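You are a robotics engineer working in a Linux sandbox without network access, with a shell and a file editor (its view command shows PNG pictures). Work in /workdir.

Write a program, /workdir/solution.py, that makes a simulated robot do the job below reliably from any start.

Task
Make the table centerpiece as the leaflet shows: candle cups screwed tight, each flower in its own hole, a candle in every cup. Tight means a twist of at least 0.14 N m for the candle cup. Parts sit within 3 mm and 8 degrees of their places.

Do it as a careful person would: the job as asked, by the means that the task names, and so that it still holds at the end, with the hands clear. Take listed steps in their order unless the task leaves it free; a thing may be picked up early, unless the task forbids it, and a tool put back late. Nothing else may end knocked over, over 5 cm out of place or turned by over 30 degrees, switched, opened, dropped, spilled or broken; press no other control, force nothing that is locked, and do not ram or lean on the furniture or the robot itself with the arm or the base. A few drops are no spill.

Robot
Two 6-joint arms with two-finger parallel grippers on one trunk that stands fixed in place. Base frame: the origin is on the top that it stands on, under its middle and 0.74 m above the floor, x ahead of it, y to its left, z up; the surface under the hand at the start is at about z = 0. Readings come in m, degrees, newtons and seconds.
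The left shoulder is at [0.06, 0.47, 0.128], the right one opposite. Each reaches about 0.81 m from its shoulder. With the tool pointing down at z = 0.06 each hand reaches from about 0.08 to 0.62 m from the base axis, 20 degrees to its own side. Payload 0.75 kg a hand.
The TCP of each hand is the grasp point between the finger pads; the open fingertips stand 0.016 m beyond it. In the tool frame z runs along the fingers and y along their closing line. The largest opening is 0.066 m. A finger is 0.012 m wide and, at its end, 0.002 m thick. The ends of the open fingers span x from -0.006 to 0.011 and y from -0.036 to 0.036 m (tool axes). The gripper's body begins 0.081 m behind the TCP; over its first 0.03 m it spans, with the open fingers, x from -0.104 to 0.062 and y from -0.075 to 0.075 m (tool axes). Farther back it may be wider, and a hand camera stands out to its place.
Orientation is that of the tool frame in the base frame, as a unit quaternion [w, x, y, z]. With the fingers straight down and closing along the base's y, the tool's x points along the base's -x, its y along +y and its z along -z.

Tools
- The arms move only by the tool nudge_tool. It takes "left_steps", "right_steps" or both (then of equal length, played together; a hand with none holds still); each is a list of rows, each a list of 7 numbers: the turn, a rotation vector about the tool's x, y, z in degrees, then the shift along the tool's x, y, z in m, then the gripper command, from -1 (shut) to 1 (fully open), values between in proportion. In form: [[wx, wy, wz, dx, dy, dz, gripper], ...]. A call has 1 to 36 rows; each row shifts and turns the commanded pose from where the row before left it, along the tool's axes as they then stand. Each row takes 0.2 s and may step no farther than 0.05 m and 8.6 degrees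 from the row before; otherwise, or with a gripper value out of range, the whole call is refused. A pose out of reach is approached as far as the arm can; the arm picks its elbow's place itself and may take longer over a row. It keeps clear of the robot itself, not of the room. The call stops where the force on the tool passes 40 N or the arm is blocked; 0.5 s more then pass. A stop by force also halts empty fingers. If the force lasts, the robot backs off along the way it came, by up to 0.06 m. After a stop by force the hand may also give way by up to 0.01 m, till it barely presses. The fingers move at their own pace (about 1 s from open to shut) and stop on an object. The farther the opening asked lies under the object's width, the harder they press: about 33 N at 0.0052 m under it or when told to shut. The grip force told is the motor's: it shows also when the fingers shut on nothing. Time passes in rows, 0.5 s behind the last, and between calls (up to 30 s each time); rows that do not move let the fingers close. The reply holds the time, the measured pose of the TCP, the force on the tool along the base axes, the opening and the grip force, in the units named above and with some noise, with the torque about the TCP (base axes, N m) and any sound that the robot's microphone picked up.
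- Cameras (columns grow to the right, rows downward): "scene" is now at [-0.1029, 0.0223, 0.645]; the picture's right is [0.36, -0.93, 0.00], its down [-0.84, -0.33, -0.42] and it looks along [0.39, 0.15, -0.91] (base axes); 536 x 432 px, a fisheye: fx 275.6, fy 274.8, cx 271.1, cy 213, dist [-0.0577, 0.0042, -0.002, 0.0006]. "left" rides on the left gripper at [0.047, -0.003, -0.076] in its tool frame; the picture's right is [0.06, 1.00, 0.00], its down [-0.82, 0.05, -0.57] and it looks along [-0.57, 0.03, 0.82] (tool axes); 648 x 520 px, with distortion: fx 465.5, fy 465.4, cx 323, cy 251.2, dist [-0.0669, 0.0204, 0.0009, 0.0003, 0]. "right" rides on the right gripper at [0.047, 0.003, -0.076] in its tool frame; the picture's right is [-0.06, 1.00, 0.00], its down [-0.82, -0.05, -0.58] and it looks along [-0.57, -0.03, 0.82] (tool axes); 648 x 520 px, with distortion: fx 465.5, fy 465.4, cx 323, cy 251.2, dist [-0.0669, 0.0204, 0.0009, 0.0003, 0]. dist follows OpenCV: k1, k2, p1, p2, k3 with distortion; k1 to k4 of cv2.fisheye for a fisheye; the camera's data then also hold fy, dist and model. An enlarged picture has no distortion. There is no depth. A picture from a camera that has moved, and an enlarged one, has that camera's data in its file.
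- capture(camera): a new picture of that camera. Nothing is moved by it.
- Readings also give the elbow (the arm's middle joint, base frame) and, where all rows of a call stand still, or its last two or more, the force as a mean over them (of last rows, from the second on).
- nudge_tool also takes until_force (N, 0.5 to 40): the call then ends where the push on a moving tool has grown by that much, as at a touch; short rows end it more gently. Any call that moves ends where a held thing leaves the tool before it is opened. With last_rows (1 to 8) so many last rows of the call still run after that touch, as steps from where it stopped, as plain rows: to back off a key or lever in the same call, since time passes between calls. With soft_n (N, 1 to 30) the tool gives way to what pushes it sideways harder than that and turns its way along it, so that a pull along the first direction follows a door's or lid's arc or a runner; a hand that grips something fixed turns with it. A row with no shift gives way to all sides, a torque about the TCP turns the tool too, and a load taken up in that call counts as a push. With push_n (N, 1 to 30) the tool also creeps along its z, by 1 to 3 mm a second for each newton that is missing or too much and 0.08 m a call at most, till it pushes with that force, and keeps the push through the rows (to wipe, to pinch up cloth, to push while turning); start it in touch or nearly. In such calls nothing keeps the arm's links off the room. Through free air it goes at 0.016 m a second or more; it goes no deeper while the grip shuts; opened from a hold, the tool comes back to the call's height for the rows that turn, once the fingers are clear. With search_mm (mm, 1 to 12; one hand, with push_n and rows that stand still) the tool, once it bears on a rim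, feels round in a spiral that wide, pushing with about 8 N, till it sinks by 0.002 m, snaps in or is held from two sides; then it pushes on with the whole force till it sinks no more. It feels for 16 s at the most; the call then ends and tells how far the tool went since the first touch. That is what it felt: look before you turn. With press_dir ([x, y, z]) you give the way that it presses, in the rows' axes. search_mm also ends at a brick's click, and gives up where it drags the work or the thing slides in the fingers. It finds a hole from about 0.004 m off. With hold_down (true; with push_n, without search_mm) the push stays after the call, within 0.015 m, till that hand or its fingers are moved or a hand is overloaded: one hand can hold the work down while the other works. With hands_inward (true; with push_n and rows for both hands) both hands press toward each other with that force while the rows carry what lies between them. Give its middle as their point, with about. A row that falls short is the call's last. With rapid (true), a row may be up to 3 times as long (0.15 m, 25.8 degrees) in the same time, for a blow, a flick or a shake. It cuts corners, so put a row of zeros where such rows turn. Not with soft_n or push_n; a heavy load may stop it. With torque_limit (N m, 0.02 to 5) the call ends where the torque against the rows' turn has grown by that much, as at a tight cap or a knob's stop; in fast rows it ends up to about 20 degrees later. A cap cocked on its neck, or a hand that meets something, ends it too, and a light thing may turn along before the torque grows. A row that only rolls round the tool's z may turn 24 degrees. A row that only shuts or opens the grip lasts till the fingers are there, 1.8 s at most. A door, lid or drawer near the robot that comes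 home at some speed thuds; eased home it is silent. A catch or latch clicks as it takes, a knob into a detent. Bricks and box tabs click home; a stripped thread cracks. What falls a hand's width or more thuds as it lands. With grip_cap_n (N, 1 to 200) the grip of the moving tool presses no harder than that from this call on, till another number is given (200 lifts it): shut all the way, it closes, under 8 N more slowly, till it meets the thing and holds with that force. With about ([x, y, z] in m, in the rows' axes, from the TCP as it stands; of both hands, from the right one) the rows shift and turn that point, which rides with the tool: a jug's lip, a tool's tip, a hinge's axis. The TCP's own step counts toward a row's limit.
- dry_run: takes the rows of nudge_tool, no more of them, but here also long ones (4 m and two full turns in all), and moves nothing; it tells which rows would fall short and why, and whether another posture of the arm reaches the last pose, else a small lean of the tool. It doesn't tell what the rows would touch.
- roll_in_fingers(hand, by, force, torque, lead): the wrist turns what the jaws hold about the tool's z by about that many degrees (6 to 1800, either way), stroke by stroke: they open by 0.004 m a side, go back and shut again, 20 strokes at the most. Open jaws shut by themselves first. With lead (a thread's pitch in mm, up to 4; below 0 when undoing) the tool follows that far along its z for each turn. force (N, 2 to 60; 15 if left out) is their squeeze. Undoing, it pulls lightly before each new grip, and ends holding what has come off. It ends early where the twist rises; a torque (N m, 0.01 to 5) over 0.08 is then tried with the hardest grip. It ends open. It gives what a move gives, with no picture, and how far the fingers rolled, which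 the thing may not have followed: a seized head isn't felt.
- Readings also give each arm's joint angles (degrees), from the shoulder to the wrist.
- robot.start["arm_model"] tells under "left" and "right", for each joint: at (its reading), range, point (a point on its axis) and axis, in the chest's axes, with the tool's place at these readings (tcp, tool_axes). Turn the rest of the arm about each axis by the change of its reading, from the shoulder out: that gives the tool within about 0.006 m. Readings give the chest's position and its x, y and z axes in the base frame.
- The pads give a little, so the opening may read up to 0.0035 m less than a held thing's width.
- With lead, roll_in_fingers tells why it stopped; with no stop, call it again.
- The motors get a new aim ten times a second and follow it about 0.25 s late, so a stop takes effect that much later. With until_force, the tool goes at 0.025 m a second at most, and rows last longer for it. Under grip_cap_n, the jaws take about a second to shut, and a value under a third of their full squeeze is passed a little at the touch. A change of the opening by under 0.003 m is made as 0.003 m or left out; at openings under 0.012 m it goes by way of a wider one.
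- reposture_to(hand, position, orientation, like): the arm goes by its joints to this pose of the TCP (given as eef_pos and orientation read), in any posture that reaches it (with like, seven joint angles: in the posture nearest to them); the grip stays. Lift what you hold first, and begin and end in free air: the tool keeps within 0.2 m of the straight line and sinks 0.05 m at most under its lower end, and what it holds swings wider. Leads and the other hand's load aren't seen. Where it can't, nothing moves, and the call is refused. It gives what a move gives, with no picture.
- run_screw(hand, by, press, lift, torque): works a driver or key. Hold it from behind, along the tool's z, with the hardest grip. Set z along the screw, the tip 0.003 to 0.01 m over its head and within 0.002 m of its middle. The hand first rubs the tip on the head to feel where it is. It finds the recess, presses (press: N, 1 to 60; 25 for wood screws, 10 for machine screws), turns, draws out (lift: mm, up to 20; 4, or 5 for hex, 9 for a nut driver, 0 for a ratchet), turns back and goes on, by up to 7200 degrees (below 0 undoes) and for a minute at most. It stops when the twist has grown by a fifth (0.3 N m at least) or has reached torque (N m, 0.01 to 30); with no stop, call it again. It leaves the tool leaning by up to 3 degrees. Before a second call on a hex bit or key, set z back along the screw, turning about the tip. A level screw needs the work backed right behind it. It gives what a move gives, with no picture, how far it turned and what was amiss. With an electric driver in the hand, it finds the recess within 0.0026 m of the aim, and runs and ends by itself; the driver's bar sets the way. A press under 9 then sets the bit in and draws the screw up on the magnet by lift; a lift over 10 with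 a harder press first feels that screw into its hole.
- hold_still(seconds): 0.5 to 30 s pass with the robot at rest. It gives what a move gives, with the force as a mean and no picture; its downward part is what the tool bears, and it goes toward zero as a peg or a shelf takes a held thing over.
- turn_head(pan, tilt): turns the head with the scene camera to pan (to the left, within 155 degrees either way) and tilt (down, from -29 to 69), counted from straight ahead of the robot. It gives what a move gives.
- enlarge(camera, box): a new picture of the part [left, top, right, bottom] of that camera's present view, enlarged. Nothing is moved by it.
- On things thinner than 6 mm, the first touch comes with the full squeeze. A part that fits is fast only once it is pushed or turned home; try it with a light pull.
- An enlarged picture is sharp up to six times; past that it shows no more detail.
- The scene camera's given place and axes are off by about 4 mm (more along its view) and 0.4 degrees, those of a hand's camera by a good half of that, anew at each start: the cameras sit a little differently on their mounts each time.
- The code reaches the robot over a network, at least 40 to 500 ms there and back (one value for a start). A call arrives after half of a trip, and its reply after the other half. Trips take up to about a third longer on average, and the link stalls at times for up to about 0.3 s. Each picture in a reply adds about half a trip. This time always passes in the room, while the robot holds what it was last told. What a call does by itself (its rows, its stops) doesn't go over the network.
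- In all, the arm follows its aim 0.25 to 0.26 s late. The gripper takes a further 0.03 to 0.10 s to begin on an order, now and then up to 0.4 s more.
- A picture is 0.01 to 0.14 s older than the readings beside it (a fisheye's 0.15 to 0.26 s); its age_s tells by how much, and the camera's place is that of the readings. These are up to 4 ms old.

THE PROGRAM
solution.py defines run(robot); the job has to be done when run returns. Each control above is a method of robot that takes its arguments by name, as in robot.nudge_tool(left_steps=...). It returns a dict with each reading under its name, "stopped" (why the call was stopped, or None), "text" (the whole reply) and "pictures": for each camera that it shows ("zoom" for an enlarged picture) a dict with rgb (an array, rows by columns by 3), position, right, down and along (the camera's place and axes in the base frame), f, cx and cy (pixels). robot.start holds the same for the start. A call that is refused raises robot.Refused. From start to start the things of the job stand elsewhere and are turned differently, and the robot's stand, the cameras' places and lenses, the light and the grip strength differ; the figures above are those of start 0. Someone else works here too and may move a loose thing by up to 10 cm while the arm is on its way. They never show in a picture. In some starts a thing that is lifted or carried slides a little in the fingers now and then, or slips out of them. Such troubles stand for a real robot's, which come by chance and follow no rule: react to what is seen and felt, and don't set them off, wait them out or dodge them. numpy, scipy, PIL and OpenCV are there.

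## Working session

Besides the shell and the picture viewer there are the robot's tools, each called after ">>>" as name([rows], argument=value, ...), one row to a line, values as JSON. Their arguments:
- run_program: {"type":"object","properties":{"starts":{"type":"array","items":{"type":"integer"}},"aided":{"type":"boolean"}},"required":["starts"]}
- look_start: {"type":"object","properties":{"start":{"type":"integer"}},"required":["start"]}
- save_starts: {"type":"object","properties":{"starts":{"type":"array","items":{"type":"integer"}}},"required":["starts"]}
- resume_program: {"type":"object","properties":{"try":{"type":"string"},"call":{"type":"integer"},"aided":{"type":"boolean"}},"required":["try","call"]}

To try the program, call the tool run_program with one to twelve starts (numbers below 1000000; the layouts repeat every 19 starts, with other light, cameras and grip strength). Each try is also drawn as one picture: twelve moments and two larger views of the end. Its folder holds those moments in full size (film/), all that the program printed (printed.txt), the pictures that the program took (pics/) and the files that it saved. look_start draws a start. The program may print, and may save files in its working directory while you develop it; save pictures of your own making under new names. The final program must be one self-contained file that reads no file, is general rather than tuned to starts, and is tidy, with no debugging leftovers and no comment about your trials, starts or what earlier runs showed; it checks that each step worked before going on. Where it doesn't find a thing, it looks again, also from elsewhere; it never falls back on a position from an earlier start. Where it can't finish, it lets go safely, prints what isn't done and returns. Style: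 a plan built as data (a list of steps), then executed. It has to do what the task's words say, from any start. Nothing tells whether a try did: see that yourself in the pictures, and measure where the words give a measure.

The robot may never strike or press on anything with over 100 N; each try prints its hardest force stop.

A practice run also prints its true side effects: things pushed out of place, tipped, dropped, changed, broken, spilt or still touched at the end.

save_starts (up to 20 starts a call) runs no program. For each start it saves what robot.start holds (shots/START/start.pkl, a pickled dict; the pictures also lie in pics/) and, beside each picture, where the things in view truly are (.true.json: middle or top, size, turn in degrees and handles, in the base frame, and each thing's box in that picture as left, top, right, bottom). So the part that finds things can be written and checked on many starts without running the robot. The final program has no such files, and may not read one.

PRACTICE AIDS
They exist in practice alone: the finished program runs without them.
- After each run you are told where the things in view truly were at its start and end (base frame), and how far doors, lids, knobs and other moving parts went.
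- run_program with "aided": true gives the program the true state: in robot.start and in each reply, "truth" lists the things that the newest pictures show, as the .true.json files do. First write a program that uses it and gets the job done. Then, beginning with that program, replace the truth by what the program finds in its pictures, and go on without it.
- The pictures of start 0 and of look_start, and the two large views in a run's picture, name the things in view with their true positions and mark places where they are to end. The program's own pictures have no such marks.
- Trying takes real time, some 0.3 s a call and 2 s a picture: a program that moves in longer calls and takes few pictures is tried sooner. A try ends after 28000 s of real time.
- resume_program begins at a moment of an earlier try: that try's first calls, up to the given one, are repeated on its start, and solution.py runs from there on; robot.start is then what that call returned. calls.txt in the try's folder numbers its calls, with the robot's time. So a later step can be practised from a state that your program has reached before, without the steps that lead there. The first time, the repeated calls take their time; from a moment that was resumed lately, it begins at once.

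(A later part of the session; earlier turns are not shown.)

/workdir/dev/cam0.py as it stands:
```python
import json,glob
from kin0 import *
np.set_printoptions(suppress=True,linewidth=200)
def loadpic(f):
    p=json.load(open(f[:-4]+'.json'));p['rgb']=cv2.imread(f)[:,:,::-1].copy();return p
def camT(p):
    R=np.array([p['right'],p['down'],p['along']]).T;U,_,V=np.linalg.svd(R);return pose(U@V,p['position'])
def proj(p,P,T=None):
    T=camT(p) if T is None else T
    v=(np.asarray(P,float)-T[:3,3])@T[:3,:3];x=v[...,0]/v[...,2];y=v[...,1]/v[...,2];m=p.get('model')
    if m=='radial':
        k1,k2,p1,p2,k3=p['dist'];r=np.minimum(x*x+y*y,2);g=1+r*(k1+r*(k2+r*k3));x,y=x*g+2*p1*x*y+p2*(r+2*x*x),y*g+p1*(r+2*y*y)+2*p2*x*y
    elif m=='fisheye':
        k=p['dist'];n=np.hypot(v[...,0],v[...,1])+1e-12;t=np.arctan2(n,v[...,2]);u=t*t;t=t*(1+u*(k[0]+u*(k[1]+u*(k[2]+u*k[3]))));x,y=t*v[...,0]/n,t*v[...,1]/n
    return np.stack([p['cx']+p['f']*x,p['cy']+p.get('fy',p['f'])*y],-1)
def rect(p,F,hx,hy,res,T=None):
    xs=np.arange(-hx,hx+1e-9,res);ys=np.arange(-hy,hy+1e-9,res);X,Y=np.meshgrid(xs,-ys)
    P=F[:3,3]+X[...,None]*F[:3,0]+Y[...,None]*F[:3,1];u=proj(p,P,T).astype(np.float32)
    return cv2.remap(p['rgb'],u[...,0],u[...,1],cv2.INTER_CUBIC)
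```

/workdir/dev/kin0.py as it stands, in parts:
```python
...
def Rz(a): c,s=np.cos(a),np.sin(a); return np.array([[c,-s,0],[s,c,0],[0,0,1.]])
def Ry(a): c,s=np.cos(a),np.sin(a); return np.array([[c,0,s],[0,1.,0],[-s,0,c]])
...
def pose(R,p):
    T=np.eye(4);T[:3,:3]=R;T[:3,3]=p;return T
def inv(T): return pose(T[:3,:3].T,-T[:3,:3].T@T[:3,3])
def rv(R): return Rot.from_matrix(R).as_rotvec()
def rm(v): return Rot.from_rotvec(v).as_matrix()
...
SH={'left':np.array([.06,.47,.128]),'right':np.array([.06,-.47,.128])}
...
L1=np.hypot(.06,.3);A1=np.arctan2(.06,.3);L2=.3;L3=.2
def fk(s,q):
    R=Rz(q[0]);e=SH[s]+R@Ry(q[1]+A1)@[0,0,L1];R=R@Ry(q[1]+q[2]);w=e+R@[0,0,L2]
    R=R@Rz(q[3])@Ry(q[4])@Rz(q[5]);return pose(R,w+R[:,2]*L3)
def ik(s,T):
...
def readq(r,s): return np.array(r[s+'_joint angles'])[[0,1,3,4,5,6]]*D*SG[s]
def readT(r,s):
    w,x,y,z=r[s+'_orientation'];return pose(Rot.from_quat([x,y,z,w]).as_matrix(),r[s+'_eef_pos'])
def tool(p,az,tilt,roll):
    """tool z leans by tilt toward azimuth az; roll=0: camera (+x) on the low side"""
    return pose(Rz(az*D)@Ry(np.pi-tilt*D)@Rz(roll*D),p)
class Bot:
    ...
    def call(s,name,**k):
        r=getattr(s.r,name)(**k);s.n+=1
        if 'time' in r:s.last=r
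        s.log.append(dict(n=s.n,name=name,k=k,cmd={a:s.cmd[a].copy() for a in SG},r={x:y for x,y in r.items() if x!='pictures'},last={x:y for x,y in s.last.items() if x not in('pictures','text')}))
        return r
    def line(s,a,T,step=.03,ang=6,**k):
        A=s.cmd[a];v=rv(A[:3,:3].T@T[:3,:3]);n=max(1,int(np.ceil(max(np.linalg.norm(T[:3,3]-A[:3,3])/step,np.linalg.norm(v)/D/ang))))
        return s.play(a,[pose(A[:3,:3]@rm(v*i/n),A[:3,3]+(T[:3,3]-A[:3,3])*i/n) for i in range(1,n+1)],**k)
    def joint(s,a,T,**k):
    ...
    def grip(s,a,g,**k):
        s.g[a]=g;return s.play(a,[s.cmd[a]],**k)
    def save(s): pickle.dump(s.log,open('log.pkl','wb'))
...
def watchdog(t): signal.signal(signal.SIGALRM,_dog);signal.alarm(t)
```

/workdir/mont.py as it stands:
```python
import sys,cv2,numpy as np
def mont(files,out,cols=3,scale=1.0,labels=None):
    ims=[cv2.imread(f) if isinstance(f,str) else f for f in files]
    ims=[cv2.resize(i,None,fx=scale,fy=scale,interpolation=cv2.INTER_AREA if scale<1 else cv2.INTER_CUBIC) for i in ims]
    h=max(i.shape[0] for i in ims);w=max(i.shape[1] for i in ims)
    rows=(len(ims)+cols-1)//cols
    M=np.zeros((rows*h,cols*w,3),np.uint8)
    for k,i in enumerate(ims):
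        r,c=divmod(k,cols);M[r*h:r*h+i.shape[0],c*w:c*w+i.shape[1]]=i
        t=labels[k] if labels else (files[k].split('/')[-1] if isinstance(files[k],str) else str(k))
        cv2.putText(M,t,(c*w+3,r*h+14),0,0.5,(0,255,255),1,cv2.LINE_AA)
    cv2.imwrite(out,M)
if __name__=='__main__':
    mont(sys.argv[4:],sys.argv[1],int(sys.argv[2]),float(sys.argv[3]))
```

View /workdir/v/a.png

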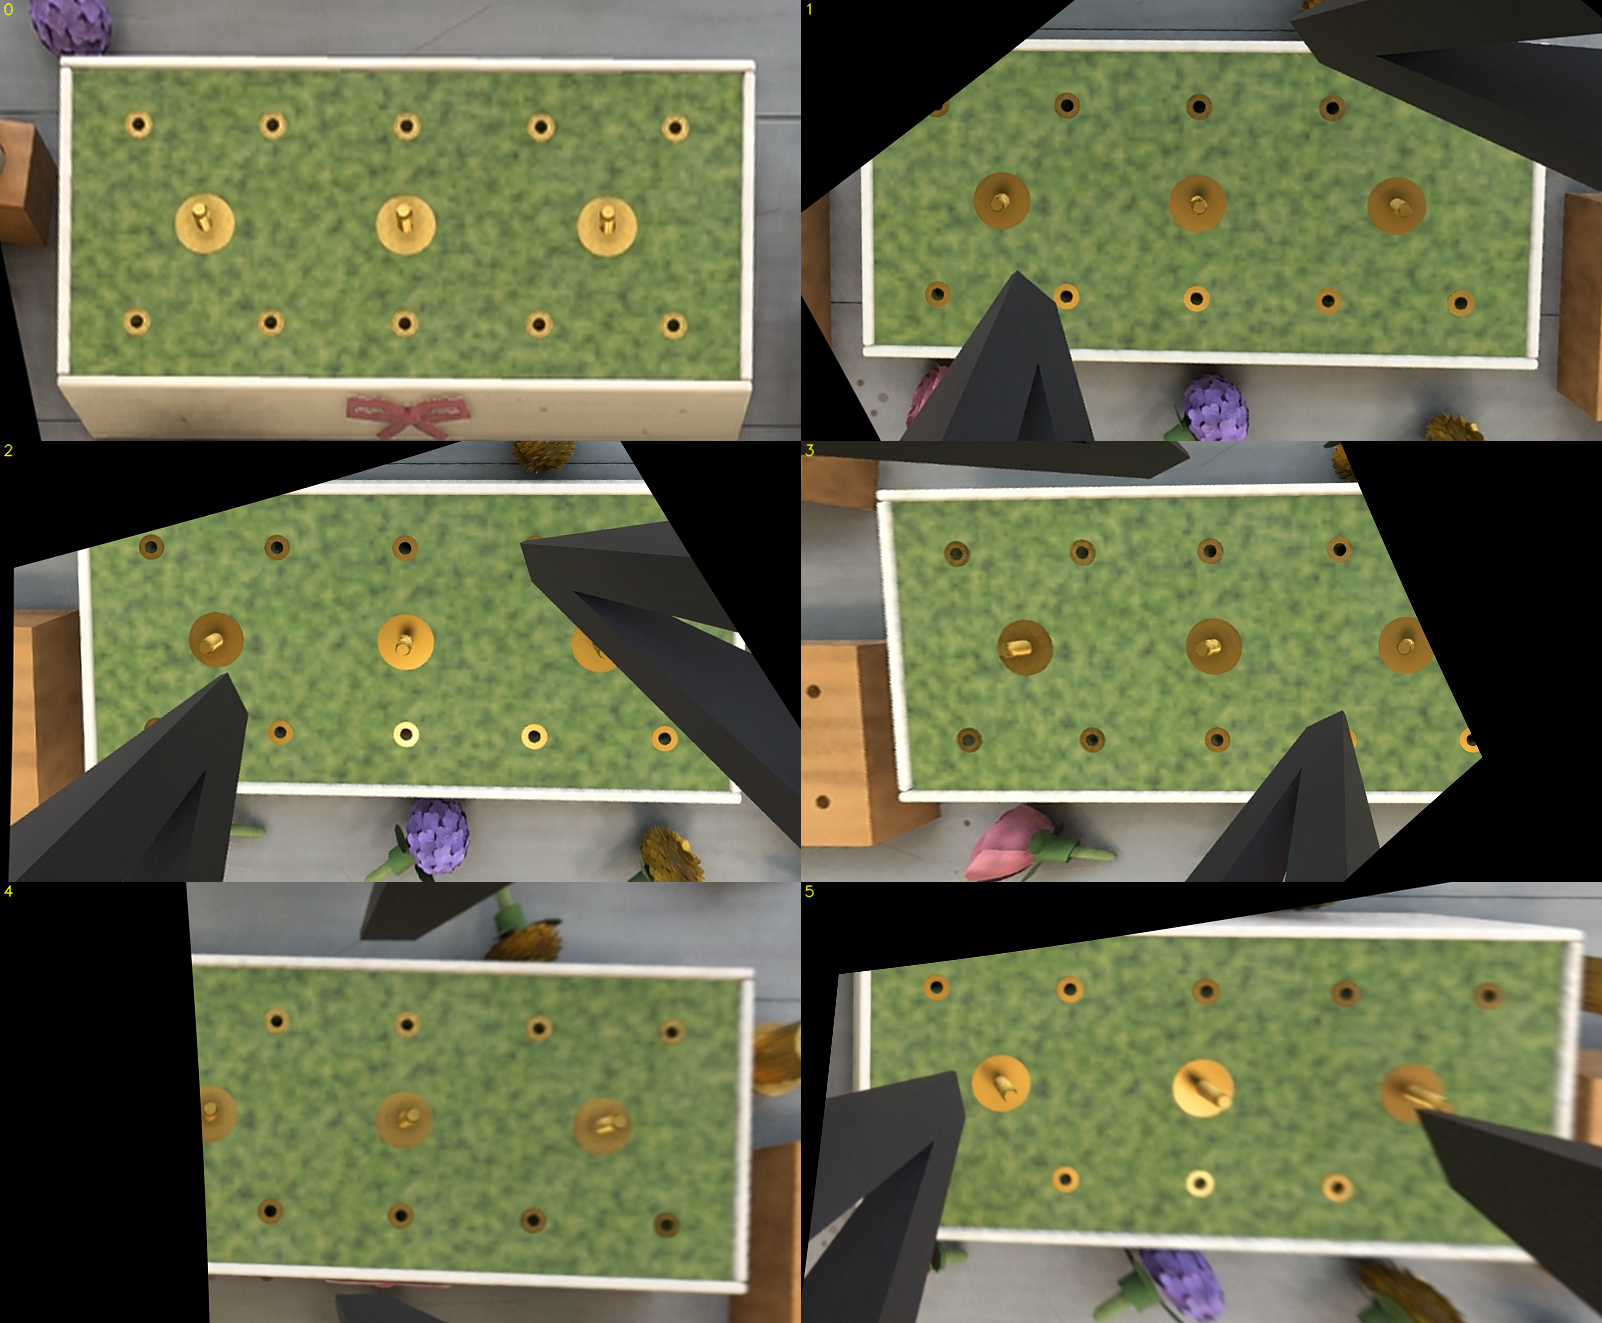

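```bash
cd /workdir; cat > dev/t2.py <<'E'
from cam0 import *
from scipy.optimize import least_squares
RES=.0005;HX,HY=.2,.11;Z=.045
def tex(rgb):
    g=np.log(rgb[...,:2].astype(np.float32).mean(-1)+4);return cv2.GaussianBlur(g,(0,0),1.2)-cv2.GaussianBlur(g,(0,0),10)
def moss(rgb):
    f=cv2.GaussianBlur(rgb.astype(np.float32),(0,0),1)+3;return (f[...,1]>f[...,0]*1.03)&(f[...,1]>f[...,2]*1.3)
F0=pose(Rz(-90*D),[.36,.07,Z])
ref=rect(loadpic('runs/006_start0/pics/006_zoom.png'),F0,HX,HY,RES)
def xy(u): return np.stack([u[...,0]*RES-HX,HY-u[...,1]*RES],-1)
rt=tex(ref);rmask=moss(ref)
def match(p,T,F,S,h):
    im=rect(p,F,HX,HY,RES,T);t=tex(im);m=moss(im);A=[];B=[]
    for y in range(70,375,16):
        for x in range(70,735,16):
            if m[y-h:y+h+1,x-h:x+h+1].mean()<.97:continue
            x0,y0=max(x-h-S,0),max(y-h-S,0)
            r=cv2.matchTemplate(rt[y0:y+h+S+1,x0:x+h+S+1],t[y-h:y+h+1,x-h:x+h+1],cv2.TM_CCOEFF_NORMED)
            _,v,_,(i,j)=cv2.minMaxLoc(r)
            if v<.65 or i in(0,r.shape[1]-1) or j in(0,r.shape[0]-1):continue
            di=.5*(r[j,i-1]-r[j,i+1])/(r[j,i-1]-2*v+r[j,i+1]);dj=.5*(r[j-1,i]-r[j+1,i])/(r[j-1,i]-2*v+r[j+1,i])
            A.append([x,y]);B.append([x0+h+i+di,y0+h+j+dj])
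    return xy(np.array(A,float).reshape(-1,2)),xy(np.array(B,float).reshape(-1,2))
def world(F,a): return F[:3,3]+a@F[:3,:2].T
def reg(p,F):
    T=camT(p)
    for S,h in((60,22),(10,14),(4,14)):
        A,B=match(p,T,F,S,h)
        if len(A)<8:return None,0,0
        H,ok=cv2.findHomography(A*1e3,B*1e3,cv2.RANSAC,1.5 if S>20 else .6);ok=ok[:,0]>0
        u=proj(p,world(F,A[ok]),T);P=world(F,B[ok])
        f=lambda v:(proj(p,P,T@pose(rm(v[:3]),v[3:]))-u).ravel()
        s=least_squares(f,np.zeros(6),loss='soft_l1');T=T@pose(rm(s.x[:3]),s.x[3:])
    return T,ok.sum(),s.fun.std()
if __name__=='__main__':
    m=(~rmask).astype(np.uint8);n,lab,st,ce=cv2.connectedComponentsWithStats(m)
    for s,c in zip(st,ce):
        if 300<s[4]<4000:print(s[2:],np.round(xy(c)*1e3,1),end=';')
    print()
    R='runs/008_start2';L=pickle.load(open(R+'/log.pkl','rb'));caps=[e for e in L if e['name']=='capture']
    fs=sorted(f for f in glob.glob(R+'/pics/*.png') if not '000_' in f and 'zoom' not in f)
    F=pose(Rz(-90*D),[.36,-.03,Z]);out=[]
    for e,f in zip(caps,fs):
        p=loadpic(f);a=e['k']['camera'];T,n,sd=reg(p,F)
        if T is None:continue
        C=camT(p);W=readT(e['last'],a);M=inv(W)@C;Tt=T@inv(M);d=inv(W)@Tt;q=readq(e['last'],a)
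        out.append(dict(a=a,q=q,W=W,M=M,T=T,cmd=e['cmd'][a],n=n,k=e['n'],force=e['last'][a+'_force']))
        print(e['n'],a[0],n,round(sd,2),np.round(q/D).astype(int),np.round((Tt-W)[:3,3]*1e3,1),np.round(W[:3,:3]@rv(d[:3,:3])/D,1),np.round((min(ik(a,Tt) or [q],key=lambda x:abs(x-q).sum())-q)/D,1))
    pickle.dump(out,open('v/cal2.pkl','wb'))
E
time python3 dev/t2.py
```

```text
[ 31  33 805] [-133.8   55.6];[ 30  33 792] [-65.8  55.1];[ 30  32 780] [ 2.3 54.4];[ 31  32 770] [70.3 53.9];[ 31  32 775] [138.6  53.4];[  64   65 3322] [-100.3    5. ];[  64   64 3290] [1.8 4.3];[  64   65 3270] [103.8   3.6];[ 30  32 746] [-134.8  -44.7];[ 30  31 748] [-66.9 -45.3];[ 31  31 741] [  1.2 -45.7];[ 31  31 739] [ 69.4 -46.2];[ 31  31 738] [137.5 -46.8];
9 r 446 0.19 [  55   36   35   -5   90 -168] [ 5.3 -6.7  0. ] [1.2 2.3 0.1] [-1.9 -0.6  0.8  3.   0.1 -1.1]
11 r 357 0.18 [  48   28   59    6   77 -153] [ 5.3 -5.7  1. ] [ 1.7  2.4 -0.5] [-2.   0.1 -0.3  3.3  0.8 -1.1]
13 r 361 0.19 [  79   29   64  -44   84 -116] [ 6.9 -8.9 -5.1] [-0.1  2.7 -1.5] [-1.7 -0.6  0.8  2.7  0.1 -0.6]
15 r 408 0.17 [ 54   2  94  -7  68 -18] [ 2.  -4.1 -0.2] [ 1.1  2.9 -1. ] [-2.   0.  -0.3  3.4  1.1 -1.5]
17 r 429 0.18 [ 55  27  49 -10 103 -60] [ 3.3 -5.3 -0.3] [ 1.1  3.  -0.1] [-1.9  0.3 -0.8  3.1  1.2 -1.3]
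23 r 430 0.18 [ 55  28  49 -10 103 -61] [ 3.3 -5.2 -0.3] [ 1.1  3.  -0.1] [-1.9  0.2 -0.8  3.1  1.2 -1.3]
25 r 421 0.16 [33 29 56 48 98 71] [ 8.2 -5.   8.4] [ 2.6  1.8 -0.1] [-1.9  1.1 -1.9  3.2  1.8 -0.3]
27 r 310 0.19 [  68   33   43  -18   92 -153] [ 4.9 -6.8 -1.4] [ 0.7  2.5 -0.2] [-1.7 -1.1  1.4  2.8 -0.3 -0.8]
29 r 402 0.21 [ 51  18  76  -7  75 -64] [ 2.7 -5.1 -0.6] [ 1.2  2.8 -0.9] [-1.9  0.1 -0.2  3.2  0.9 -1.2]
31 r 409 0.16 [57 21 64  6 97 29] [ 2.9 -2.9  2.8] [ 1.2  3.  -0.3] [-1.9  0.3 -0.8  3.2  1.2 -1.1]
33 r 387 0.13 [66  7 80 -6 86 47] [ 2.1 -3.2  0.5] [ 0.7  3.1 -0.6] [-1.9 -0.1 -0.3  3.1  0.8 -1.1]
39 r 386 0.11 [66  7 81 -6 85 48] [ 2.4 -3.4  0.3] [ 0.7  3.1 -0.7] [-2.   0.  -0.4  3.2  0.9 -1.3]
41 r 428 0.14 [ 43  30  43   2 103 -75] [ 3.2 -5.2  0.9] [1.6 2.5 0.2] [-1.9  0.6 -1.3  3.   1.6 -1. ]
43 r 371 0.14 [ 27  10  89  45  69 144] [ 7.6 -4.4  6. ] [ 2.7  1.3 -0.8] [-1.9  0.5 -0.6  3.2  1.3 -1.2]
46 r 400 0.2 [  46   10   82    1   66 -122] [ 4.1 -5.7 -0.1] [ 1.5  2.5 -0.8] [-2.   0.1 -0.3  3.4  1.  -1.4]
48 r 483 0.18 [ 52  30  44  20  93 120] [ 5.4 -4.7  4. ] [1.7 2.2 0.3] [-1.9  0.  -0.3  3.2  0.9 -1.1]
50 r 433 0.17 [ 79  40  38 -45 110 -55] [ 5.9 -6.3 -4.6] [-0.2  3.1 -0.9] [-1.7 -0.3  0.2  2.9  0.6 -0.7]
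56 r 434 0.17 [ 79  40  39 -45 110 -55] [ 5.9 -6.5 -4.9] [-0.2  3.2 -0.9] [-1.7 -0.4  0.4  2.9  0.4 -0.8]
58 r 348 0.2 [59 13 80  3 74 81] [ 4.1 -3.   1.8] [ 1.2  2.8 -0.8] [-2.   0.1 -0.4  3.2  0.8 -1.4]
60 r 460 0.14 [60  5 85  8 64 99] [ 4.9 -3.4  2. ] [ 1.1  2.6 -0.5] [-2.  -0.1 -0.2  3.3  0.9 -1.5]
62 r 378 0.2 [ 75  16  87 -47  74 -55] [  5.4 -10.   -5.1] [-0.1  2.8 -2. ] [-1.8 -0.5  0.3  2.8  0.4 -1. ]
64 r 427 0.18 [ 40  12  85   7  69 -85] [ 2.9 -4.3  1.1] [ 1.7  2.3 -0.8] [-1.9  0.1 -0.3  3.   1.1 -1.3]
66 r 338 0.19 [ 51  36  42   6 108   2] [ 3.6 -4.1  2.8] [1.4 2.9 0. ] [-1.8  0.6 -1.5  3.1  1.7 -1. ]
72 r 346 0.2 [ 51  36  43   6 107   2] [ 3.7 -4.2  2.8] [ 1.4  3.  -0. ] [-1.8  0.7 -1.5  3.2  1.7 -0.9]
74 r 438 0.16 [ 51  26  48  -3 109 -36] [ 3.3 -4.3  1.5] [1.3 2.9 0.1] [-1.9  0.6 -1.4  3.2  1.6 -1.2]
76 r 279 0.21 [  56   37   38  -11  106 -111] [ 4.2 -6.4 -0.3] [ 1.   2.9 -0.2] [-1.9  0.1 -0.5  3.1  1.1 -1.1]
79 l 421 0.15 [-64  26  56  11  95  26] [5.5 1.1 2.8] [ 1.  -0.8  1.7] [ 0.1  1.1 -2.3  1.3  1.8 -1. ]
81 l 413 0.17 [-33  21  77 -33  70 143] [ 3.4  0.1 -1.5] [ 1.7  1.4 -0.1] [ 0.1  1.8 -3.1  1.2  3.  -1.9]
83 l 440 0.17 [-42  34  42 -28 111  -9] [6.4 1.  0.1] [2.6 0.  0.6] [-0.1  3.4 -6.6  1.1  4.3 -2.7]
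85 l 388 0.12 [ -71   36   40    8   91 -114] [6.6 2.8 3.3] [ 0.8 -0.1  1.6] [ 0.5  1.4 -3.3  0.6  2.8 -0.5]
87 l 408 0.18 [-54   3 101   2  45  61] [ 4.7  0.4 -0.2] [0.9 0.5 0.6] [ 0.4  0.8 -1.4  0.4  1.6 -0.5]
93 l 409 0.17 [-53   3 102   1  44  62] [ 4.8 -0.  -0.2] [0.9 0.5 0.6] [ 0.4  1.  -1.6  0.3  1.6 -0.3]
95 l 326 0.24 [-61  20  74  11  60 152] [5.1 1.6 1. ] [0.7 0.1 1.1] [ 0.3  0.7 -1.6  0.5  1.7 -0.6]
97 l 364 0.18 [-59  38  34   9 103  40] [4.3 1.  2.5] [ 1.1 -0.6  1.8] [ 0.1  2.8 -5.7  1.3  3.6 -0.9]
99 l 349 0.24 [-43  34  57 -39  82 -91] [ 4.7  1.5 -2.3] [ 2.2  1.  -0.3] [ 0.3  2.2 -4.1  1.2  3.4 -2.2]
101 l 304 0.17 [-65  41  32   2  96 -91] [6.3 2.3 2.4] [ 1.2 -0.   1.6] [ 0.4  3.1 -6.5  0.9  4.5 -0.7]
103 l 436 0.2 [ -52    5   95  -32   42 -124] [ 3.   1.  -2.3] [ 1.1  1.2 -0.6] [ 0.7  0.9 -1.5 -0.1  2.6  0. ]
109 l 434 0.19 [ -52    5   95  -32   42 -125] [ 2.9  1.  -2.5] [ 1.1  1.2 -0.5] [ 0.7  0.9 -1.3 -0.2  2.4  0.1]
111 l 342 0.14 [ -68   27   56    5   86 -100] [6.8 2.4 2.6] [ 1.  -0.2  1.4] [ 0.4  1.1 -2.4  0.8  2.4 -0.8]
113 l 391 0.15 [-63  33  47  -1 101 -21] [6.3 1.1 2.3] [ 1.5 -0.7  1.5] [ 0.2  1.9 -3.8  1.3  3.  -1.1]
115 l 395 0.16 [-45  40  37 -11 100  60] [4.8 0.5 1.3] [2.  0.1 1.2] [-0.1  3.6 -7.2  1.2  4.8 -2. ]
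117 l 443 0.16 [-73  33  51  30  99  38] [5.  0.8 4. ] [ 0.1 -1.3  1.8] [ 0.2  0.8 -1.9  1.3  1.4 -0.8]
119 l 403 0.21 [-40  31  57 -30  96  11] [ 5.1  0.6 -0.5] [2.5 0.4 0.3] [-0.1  2.4 -4.5  1.3  3.4 -2.3]
125 l 403 0.19 [-40  30  58 -31  96  11] [ 5.5  0.6 -0.3] [2.5 0.5 0.2] [-0.1  2.4 -4.6  1.5  3.4 -2.3]
127 l 405 0.14 [-36  30  62 -34  68 155] [ 3.  -0.5 -2.3] [ 1.7  1.4 -0.1] [ 0.   2.  -3.6  1.1  3.  -2. ]
129 l 385 0.21 [ -55   43   28  -20   96 -127] [ 6.6  3.1 -0.1] [1.9 0.6 1. ] [  0.5   5.9 -11.9   0.3   7.3  -3. ]
131 l 396 0.19 [-64  36  45  10 100  11] [5.4 0.7 2.6] [ 1.1 -0.9  1.7] [ 0.1  1.7 -3.5  1.3  2.6 -0.9]
133 l 423 0.18 [-54  -2 109  10  39  59] [ 5.4 -0.5 -0.6] [0.7 0.5 0.8] [ 0.5  1.  -1.5 -0.2  1.4  0. ]
135 l 416 0.19 [-68  24  60  25  88  67] [4.7 1.  3.5] [ 0.2 -0.9  1.7] [ 0.1  0.7 -1.5  1.1  1.2 -1. ]
141 l 422 0.19 [-68  25  59  25  88  67] [5.  1.  3.4] [ 0.3 -0.9  1.7] [ 0.2  0.7 -1.7  1.   1.4 -1. ]
143 l 418 0.15 [-68  13  79  25  75  36] [6.  0.8 2.8] [ 0.2 -0.8  1.5] [ 0.3  0.6 -1.3  1.   1.1 -1. ]
145 l 388 0.19 [-73  27  54  26  78 133] [5.1 3.1 2.7] [-0.1 -0.2  1.7] [ 0.4  0.2 -0.7  0.5  1.  -0.9]
real	0m22.727s
user	0m21.947s
sys	0m1.224s
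```

```bash
cd /workdir; cat > dev/t3.py <<'E'
from cam0 import *
from scipy.optimize import least_squares
O=pickle.load(open('v/cal2.pkl','rb'))
def frames(s,q):
    R=Rz(q[0]);ax=[np.array([0,0,1.]),R[:,1],R[:,1]];e=SH[s]+R@Ry(q[1]+A1)@[0,0,L1];R=R@Ry(q[1]+q[2]);w=e+R@[0,0,L2]
    ax.append(R[:,2]);R=R@Rz(q[3]);ax.append(R[:,1]);R=R@Ry(q[4]);ax.append(R[:,2]);R=R@Rz(q[5])
    return ax,[SH[s],SH[s],e,w,w,w],e,w,R
def grav(s,q):
    ax,pt,e,w,R=frames(s,q);ms=[(1,.8,(SH[s]+e)/2),(2,.75,(e+w)/2),(5,.75,w+R@[-.01,0,.09])]
    return np.array([sum(ax[j]@np.cross(c-pt[j],[0,0,-9.8*m]) for k,m,c in ms if k>=j) for j in range(6)])
for o in O:
    o['g']=grav(o['a'],o['q']);qc=min(ik(o['a'],o['cmd']),key=lambda x:abs(x-o['q']).sum());o['lag']=qc-o['q']
    o['q']=min(ik(o['a'],o['W']),key=lambda x:abs(x-o['q']).sum())
def fit(use):
    def f(v):
        B=pose(rm(v[:3]),v[3:6]);r=[]
        for o in O:
            u=v[6:].reshape(2,-1)[int(o['a']=='left')]
            q=o['q']+u[:6]
            if 'g' in use:q=q+u[12:18]*o['g']
            if 'b' in use:q=q+u[18:24]*np.tanh(o['g']/.03)
            if 'l' in use:q=q+u[24:30]*o['lag']
            if 's' in use:q=q+u[30:36]*(o['q']-[0,.4,1.1,0,1.5,0])
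            d=inv(B@o['T'])@fk(o['a'],q)@o['M']@pose(rm(u[6:9]),u[9:12]);r+=[*(rv(d[:3,:3])/D/.2),*(d[:3,3]/.0007)]
        return np.r_[r,v/np.r_[[.5*D]*3,[.005]*3,np.tile(np.r_[[2*D]*6,[.3*D]*3,[.002]*3,[.02]*6,[.5*D]*6,[.5]*6,[.02]*6],2)]]
    s=least_squares(f,np.zeros(6+72));r=s.fun[:6*len(O)].reshape(-1,6)
    print(use,'rms deg',np.round(r[:,:3].std(0)*.2,2),'mm',np.round(r[:,3:].std(0)*.7,2),'max',np.round(abs(r).max(0)*[.2,.2,.2,.7,.7,.7],2),'B',np.round(s.x[:3]/D,2),np.round(s.x[3:6]*1e3,1))
    for u in s.x[6:].reshape(2,-1):print('   off',np.round(u[:6]/D,2),'cam',np.round(u[6:9]/D,2),np.round(u[9:12]*1e3,1),'g',np.round(u[12:18]/D,2),'b',np.round(u[18:24]/D,2),'l',np.round(u[24:30],2),'s',np.round(u[30:],3))
for use in('','g','gb','gbl','gbls'):fit(use)
E
time python3 dev/t3.py
```

```text
 rms deg [0.1  0.08 0.06] mm [0.36 0.46 0.25] max [0.32 0.21 0.17 0.87 1.73 0.65] B [-0.04 -0.36  0.38] [-6.7  0.2  2. ]
   off [-0.85 -0.36 -0.08  2.74  0.87 -0.56] cam [0.16 0.08 0.03] [ 0.7  1.  -1.8] g [-0.  0.  0.  0.  0.  0.] b [ 0. -0. -0. -0. -0. -0.] l [ 0. -0.  0. -0. -0. -0.] s [ 0.  0. -0.  0. -0. -0.]
   off [-0.51 -0.3  -0.31  1.44  1.48 -2.06] cam [0.03 0.12 0.04] [-0.8  1.8 -1.4] g [0. 0. 0. 0. 0. 0.] b [0. 0. 0. 0. 0. 0.] l [0. 0. 0. 0. 0. 0.] s [0. 0. 0. 0. 0. 0.]
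g rms deg [0.09 0.07 0.05] mm [0.36 0.45 0.25] max [0.33 0.2  0.14 0.87 1.7  0.63] B [-0.01 -0.36  0.39] [-6.7  0.5  1.9]
   off [-0.84 -0.24  0.41  2.75  0.84 -0.56] cam [0.13 0.08 0.03] [ 0.6  1.1 -2. ] g [-0.   -0.01 -0.15 -0.39 -0.22  0.18] b [-0.  0. -0.  0.  0. -0.] l [-0.  0. -0. -0. -0.  0.] s [ 0.  0. -0. -0. -0.  0.]
   off [-0.5  -0.3  -0.02  1.44  1.48 -2.05] cam [0.03 0.13 0.05] [-0.8  1.8 -1.3] g [ 0.   -0.01 -0.08  0.26  0.2  -0.2 ] b [0. 0. 0. 0. 0. 0.] l [0. 0. 0. 0. 0. 0.] s [0. 0. 0. 0. 0. 0.]
gb rms deg [0.09 0.07 0.05] mm [0.35 0.46 0.25] max [0.31 0.19 0.13 0.9  1.72 0.63] B [-0.01 -0.36  0.4 ] [-6.7  0.5  1.9]
   off [-0.84 -0.23  0.36  2.75  0.86 -0.56] cam [0.13 0.08 0.03] [ 0.6  1.1 -2. ] g [-0.   -0.01 -0.14 -0.34 -0.02 -0.02] b [ 0.   -0.01  0.02 -0.02 -0.05  0.04] l [-0.  0. -0.  0.  0.  0.] s [-0.  0. -0. -0. -0.  0.]
   off [-0.5  -0.28  0.02  1.45  1.4  -2.05] cam [0.04 0.13 0.05] [-0.8  1.7 -1.3] g [ 0.   -0.01 -0.09  0.26  0.15  0.02] b [ 0.   -0.02  0.   -0.    0.08 -0.03] l [0. 0. 0. 0. 0. 0.] s [0. 0. 0. 0. 0. 0.]
gbl rms deg [0.08 0.07 0.04] mm [0.34 0.44 0.25] max [0.3  0.2  0.13 0.9  1.66 0.6 ] B [-0.03 -0.35  0.39] [-6.8  0.4  1.9]
   off [-0.83 -0.3   0.49  2.76  0.88 -0.56] cam [0.13 0.08 0.03] [ 0.6  1.1 -1.9] g [ 0.   -0.01 -0.17 -0.34  0.06 -0.02] b [-0.   -0.02  0.03 -0.02 -0.06  0.05] l [ 0.1  -0.01  0.   -0.02  0.03 -0.01] s [-0.  0.  0. -0.  0. -0.]
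   off [-0.5  -0.29  0.06  1.43  1.37 -2.05] cam [0.04 0.13 0.05] [-0.8  1.7 -1.3] g [-0.   -0.   -0.1   0.2   0.18  0.03] b [ 0.   -0.02  0.    0.01  0.1  -0.03] l [-0.06 -0.01 -0.01 -0.02  0.02 -0.02] s [0. 0. 0. 0. 0. 0.]
gbls rms deg [0.08 0.07 0.04] mm [0.34 0.42 0.25] max [0.28 0.19 0.11 0.85 1.53 0.5 ] B [-0.01 -0.36  0.4 ] [-7.1  0.5  1.7]
   off [-1.   -0.23  0.39  2.77  0.98 -0.53] cam [0.13 0.09 0.04] [ 0.7  0.7 -1. ] g [-0.   -0.03 -0.15 -0.47 -0.08 -0.02] b [-0.   -0.01  0.02 -0.02 -0.06  0.07] l [ 0.07 -0.01  0.01 -0.04  0.05  0.01] s [ 0.004  0.003  0.001 -0.001 -0.002 -0.   ]
   off [-0.32 -0.7  -0.13  1.45  1.44 -2.09] cam [0.05 0.12 0.04] [-0.8  1.4 -0.5] g [-0.    0.05 -0.02  0.09  0.19  0.03] b [-0.   -0.04 -0.01  0.01  0.08 -0.04] l [-0.06 -0.01  0.   -0.03  0.02 -0.04] s [ 0.004 -0.003 -0.001 -0.001 -0.001  0.   ]
real	0m9.198s
user	0m11.259s
sys	0m0.060s
```

```bash
cd /workdir
cat > dev/exp2.py <<'E'
OFF={'right':np.array([-0.85,-0.36,-0.08,2.74,0.87,-0.56])*D,'left':np.array([-0.51,-0.3,-0.31,1.44,1.48,-2.06])*D}
def nom(b,a,T):
    S=ik(a,T);q0=readq(b.last,a)
    if not S: return None
    return fk(a,min(S,key=lambda q:abs(q-q0).sum())-OFF[a])
def fpx(p,P):
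    d=np.array(P)-p['position'];v=np.array([d@p['right'],d@p['down'],d@p['along']]);n=np.hypot(v[0],v[1])
    if p.get('model')=='fisheye':
        t=np.arctan2(n,v[2]);t*=1+p['dist'][0]*t*t;return np.array([p['cx'],p['cy']])+p['f']*t*v[:2]/n
    return np.array([p['cx'],p['cy']])+p['f']*v[:2]/v[2]
def zoom(b,cam,p,P,h):
    c=fpx(p,P);H,W=p['rgb'].shape[:2];box=[int(max(0,c[0]-h)),int(max(0,c[1]-h)),int(min(W,c[0]+h)),int(min(H,c[1]+h))]
    try:return b.call('enlarge',camera=cam,box=box)
    except b.r.Refused as e:print(e)
def go(b,a,T):
    N=nom(b,a,T)
    if N is None: print('unreach',a,T[:3,3]);return False
    b.joint(a,N)
    if b.last['stopped']:print(b.n,b.last['stopped'])
    return True
def run(robot):
    watchdog(900);b=Bot(robot)
    b.line('left',tool([.26,.47,.28],0,0,0));b.line('right',tool([.26,-.47,.28],0,0,0))
    b.call('turn_head',pan=0,tilt=60);p=b.call('capture',camera='scene')['pictures']['scene']
    for x in(.15,.48):
        for y in(.4,0,-.4):zoom(b,'scene',p,[x,y,0],75 if y==0 else 65)
    b.call('turn_head',pan=0,tilt=40);p=b.call('capture',camera='scene')['pictures']['scene']
    for roll in(0,90,-90):
        go(b,'right',tool([.27,.08,.30],90,90,roll));zoom(b,'scene',p,[.27,-.02,.30],85)
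    b.grip('right',-1);zoom(b,'scene',p,[.27,.04,.30],45);go(b,'right',tool([.27,.08,.30],90,90,-145));zoom(b,'scene',p,[.27,.0,.30],70)
    go(b,'right',tool([.27,.08,.30],90,90,-55));zoom(b,'scene',p,[.27,.0,.30],70)
    b.grip('right',1)
    go(b,'right',tool([.26,-.47,.28],0,0,0))
    def look(a,P,az,tilt,d,h):
        T=tool([0,0,0],az,tilt,0);ax=T[:3,:3]@[-.57,0,.82];T[:3,3]=np.array(P)-ax*d-T[:3,:3]@[.047,0,-.076]
        if go(b,a,T):
            p=b.call('capture',camera=a)['pictures'][a];zoom(b,a,p,P,h)
    for P in([.203,-.169,.019],[.179,-.28,.02],[.41,-.252,.02]):
        look('right',P,60,-20,.25,90);look('right',P,20,20,.3,80);go(b,'right',tool([.26,-.3,.28],0,0,0))
    go(b,'right',tool([.26,-.47,.28],0,0,0))
    look('left',[.227,.1,.013],-60,-20,.25,90);look('left',[.227,.1,.013],-100,15,.3,80)
    look('left',[.36,.07,.045],-60,30,.25,80);look('left',[.48,.3,.07],-10,25,.28,160)
    go(b,'left',tool([.26,.3,.30],0,0,0));go(b,'left',tool([.15,.1,.25],-120,30,0));b.call('capture',camera='left')
    go(b,'left',tool([.22,.12,.35],-120,50,0));b.call('capture',camera='left')
    G=tool([.3,0,.27],-90,45,0);go(b,'left',G);b.grip('left',-.8)
    s=G[:3,0];H=G[:3,3]-s*.035
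    for al in(25,):
        z=s*np.cos(al*D)+G[:3,2]*np.sin(al*D);y=-G[:3,1];R=np.array([np.cross(y,z),y,z]).T
        for d in(.1,.05,.02,0):
            T=pose(R,H-z*d);print('ik',[np.round(q/D) for q in ik('right',T)]);go(b,'right',T);print(np.round((readT(b.last,'right')-b.cmd['right'])[:3,3]*1e3,1),b.last['right_force'],b.last['text'][:100].split('\n')[0])
        p=b.call('capture',camera='scene')['pictures']['scene'];zoom(b,'scene',p,H,90);b.call('capture',camera='right')
    b.save()
E
cat dev/kin0.py dev/exp2.py > solution.py; python3 -c "
import sys;sys.path.insert(0,'dev')
from kin0 import *
G=tool([.3,0,.27],-90,45,0);s=G[:3,0];H=G[:3,3]-s*.035;al=25
z=s*np.cos(al*D)+G[:3,2]*np.sin(al*D);y=-G[:3,1];R=np.array([np.cross(y,z),y,z]).T
print(s,z,[np.round(q/D) for q in ik('right',pose(R,H))],[np.round(q/D) for q in ik('left',G)])
for r in (0,90,-90,-145):print([np.round(q/D) for q in ik('right',tool([.27,.08,.30],90,90,r))])
"
```

```text
[-4.32978028e-17  7.07106781e-01 -7.07106781e-01] [-2.09426937e-17  3.42020143e-01 -9.39692621e-01] [array([ 58.,  21.,  51.,  11.,  91., -31.]), array([  58.,   21.,   51., -169.,  -91.,  149.])] [array([-54.,   9.,  81., -31.,  55.,  46.]), array([ -54.,    9.,   81.,  149.,  -55., -134.])]
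[array([  59.,   13.,   97.,  121.,   37., -126.]), array([ 59.,  13.,  97., -59., -37.,  54.])]
[array([ 59.,  13.,  97., 121.,  37., -36.]), array([ 59.,  13.,  97., -59., -37., 144.])]
[array([ 59.,  13.,  97., 121.,  37., 144.]), array([ 59.,  13.,  97., -59., -37., -36.])]
[array([ 59.,  13.,  97., 121.,  37.,  89.]), array([ 59.,  13.,  97., -59., -37., -91.])]
```

```bash
cd /workdir; python3 - <<'E'
s=open('dev/exp2.py').read()
s=s.replace("G=tool([.3,0,.27],-90,45,0)","G=tool([.3,0.02,.25],-90,55,180)").replace("s=G[:3,0];H","s=-G[:3,0];H").replace("z=s*np.cos(al*D)+G[:3,2]*np.sin(al*D);y=-G[:3,1]","z=s*np.cos(al*D)-G[:3,2]*np.sin(al*D);y=G[:3,1]")
s=s.replace("print('ik',[np.round(q/D) for q in ik('right',T)]);","")
open('dev/exp2.py','w').write(s)
import sys;sys.path.insert(0,'dev')
from kin0 import *
G=tool([.3,0.02,.25],-90,55,180);s=-G[:3,0];H=G[:3,3]-s*.035;al=25
z=s*np.cos(al*D)-G[:3,2]*np.sin(al*D);y=G[:3,1];R=np.array([np.cross(y,z),y,z]).T
print(s,z,s@R,[np.round(q/D) for q in ik('right',pose(R,H))],[np.round(q/D) for q in ik('left',G)])
E
cat dev/kin0.py dev/exp2.py > solution.py
```

```text
[-1.57586107e-16  5.73576436e-01 -8.19152044e-01] [-1.64019455e-16  8.66025404e-01 -5.00000000e-01] [4.22618262e-01 8.38647053e-34 9.06307787e-01] [array([ 51.,   5.,  94.,  54.,  42., -67.]), array([  51.,    5.,   94., -126.,  -42.,  113.])] [array([ -50.,    4.,   98.,  -50.,   43., -113.]), array([-50.,   4.,  98., 130., -43.,  67.])]
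```

>>> run_program(starts=[2])

```text
start 2: the program ran to its end; ended at 96 s after 74 calls; force stops 0; side effects: none; picture: runs/009_start2/film.png
truly, at the start (base frame, m): moss planter middle [0.36, -0.03, 0.028], turned -90.0 degrees; rose pick middle [0.227, 0.1, 0.013], turned 157.0 degrees; marigold pick middle [0.203, -0.169, 0.019], turned 41.0 degrees; hydrangea pick middle [0.222, -0.029, 0.02], turned 38.0 degrees; marigold pick middle [0.483, -0.101, 0.019], turned -73.0 degrees; rose pick middle [0.544, -0.253, 0.013], turned 158.0 degrees; rose pick middle [0.066, 0.167, 0.013], turned 16.0 degrees; hydrangea pick middle [0.386, -0.501, 0.02], turned -116.0 degrees; marigold pick middle [0.309, 0.455, 0.019], turned -30.0 degrees; hydrangea pick middle [0.179, -0.28, 0.02], turned -21.0 degrees; rose pick middle [0.198, -0.488, 0.013], turned 10.0 degrees; taper candle middle [0.49, 0.359, 0.071], turned -100.0 degrees; taper candle middle [0.48, 0.3, 0.071], turned -100.0 degrees; taper candle middle [0.47, 0.24, 0.071], turned -100.0 degrees; candle cup middle [0.41, -0.252, 0.02], turned -90.0 degrees; candle cup middle [0.525, -0.354, 0.02], turned 30.0 degrees
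truly, at the end (base frame, m): moss planter middle [0.36, -0.03, 0.028], turned -90.0 degrees; rose pick middle [0.227, 0.1, 0.013], turned 157.0 degrees; marigold pick middle [0.203, -0.169, 0.019], turned 41.0 degrees; hydrangea pick middle [0.222, -0.029, 0.02], turned 38.0 degrees; rose pick middle [0.544, -0.253, 0.013], turned 158.0 degrees; rose pick middle [0.066, 0.167, 0.013], turned 16.0 degrees; hydrangea pick middle [0.386, -0.501, 0.02], turned -116.0 degrees; marigold pick middle [0.309, 0.455, 0.019], turned -30.0 degrees; hydrangea pick middle [0.179, -0.28, 0.02], turned -21.0 degrees; rose pick middle [0.198, -0.488, 0.013], turned 10.0 degrees; taper candle middle [0.49, 0.359, 0.071], turned -100.0 degrees; taper candle middle [0.48, 0.3, 0.071], turned -100.0 degrees; taper candle middle [0.47, 0.24, 0.071], turned -100.0 degrees; candle cup middle [0.41, -0.252, 0.02], turned -90.0 degrees; candle cup middle [0.525, -0.354, 0.02], turned 30.0 degrees; candle cup middle [0.53, -0.428, 0.02], turned -65.0 degrees
[-3.7 -3.8  0.4] [-2.6, -2.6, -2.5] time: 93.2
[-3.3 -2.7  0.5] [-3.7, -5.2, -1.5] time: 94.2
[-3.8 -2.1 -0.4] [-3.6, -3.4, -1.5] time: 95.2
[-3.4 -3.1  0.7] [-2.7, -4.6, -1.6] time: 96.0
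```

```bash
cd /workdir; R=runs/009_start2; ls $R/pics/*.png | xargs -n1 basename | tr '\n' ' '; Z=($R/pics/*zoom.png); python3 mont.py v/a.png 3 1.0 ${Z[@]:6:6}; python3 mont.py v/b.png 4 0.75 ${Z[@]:12:12}; python3 mont.py v/c.png 3 0.8 ${Z[@]:0:6}
```

```text
000_left.png 000_right.png 000_scene.png 005_scene.png 006_zoom.png 007_zoom.png 008_zoom.png 009_zoom.png 010_zoom.png 011_zoom.png 013_scene.png 016_zoom.png 018_zoom.png 021_zoom.png 023_zoom.png 025_zoom.png 028_zoom.png 033_right.png 034_zoom.png 037_right.png 038_zoom.png 041_right.png 043_zoom.png 045_right.png 046_zoom.png 050_right.png 051_zoom.png 053_right.png 055_zoom.png 060_left.png 061_zoom.png 063_left.png 064_zoom.png 066_left.png 067_zoom.png 070_left.png 071_zoom.png 075_left.png 077_left.png 086_scene.png 087_zoom.png 088_right.png 
```

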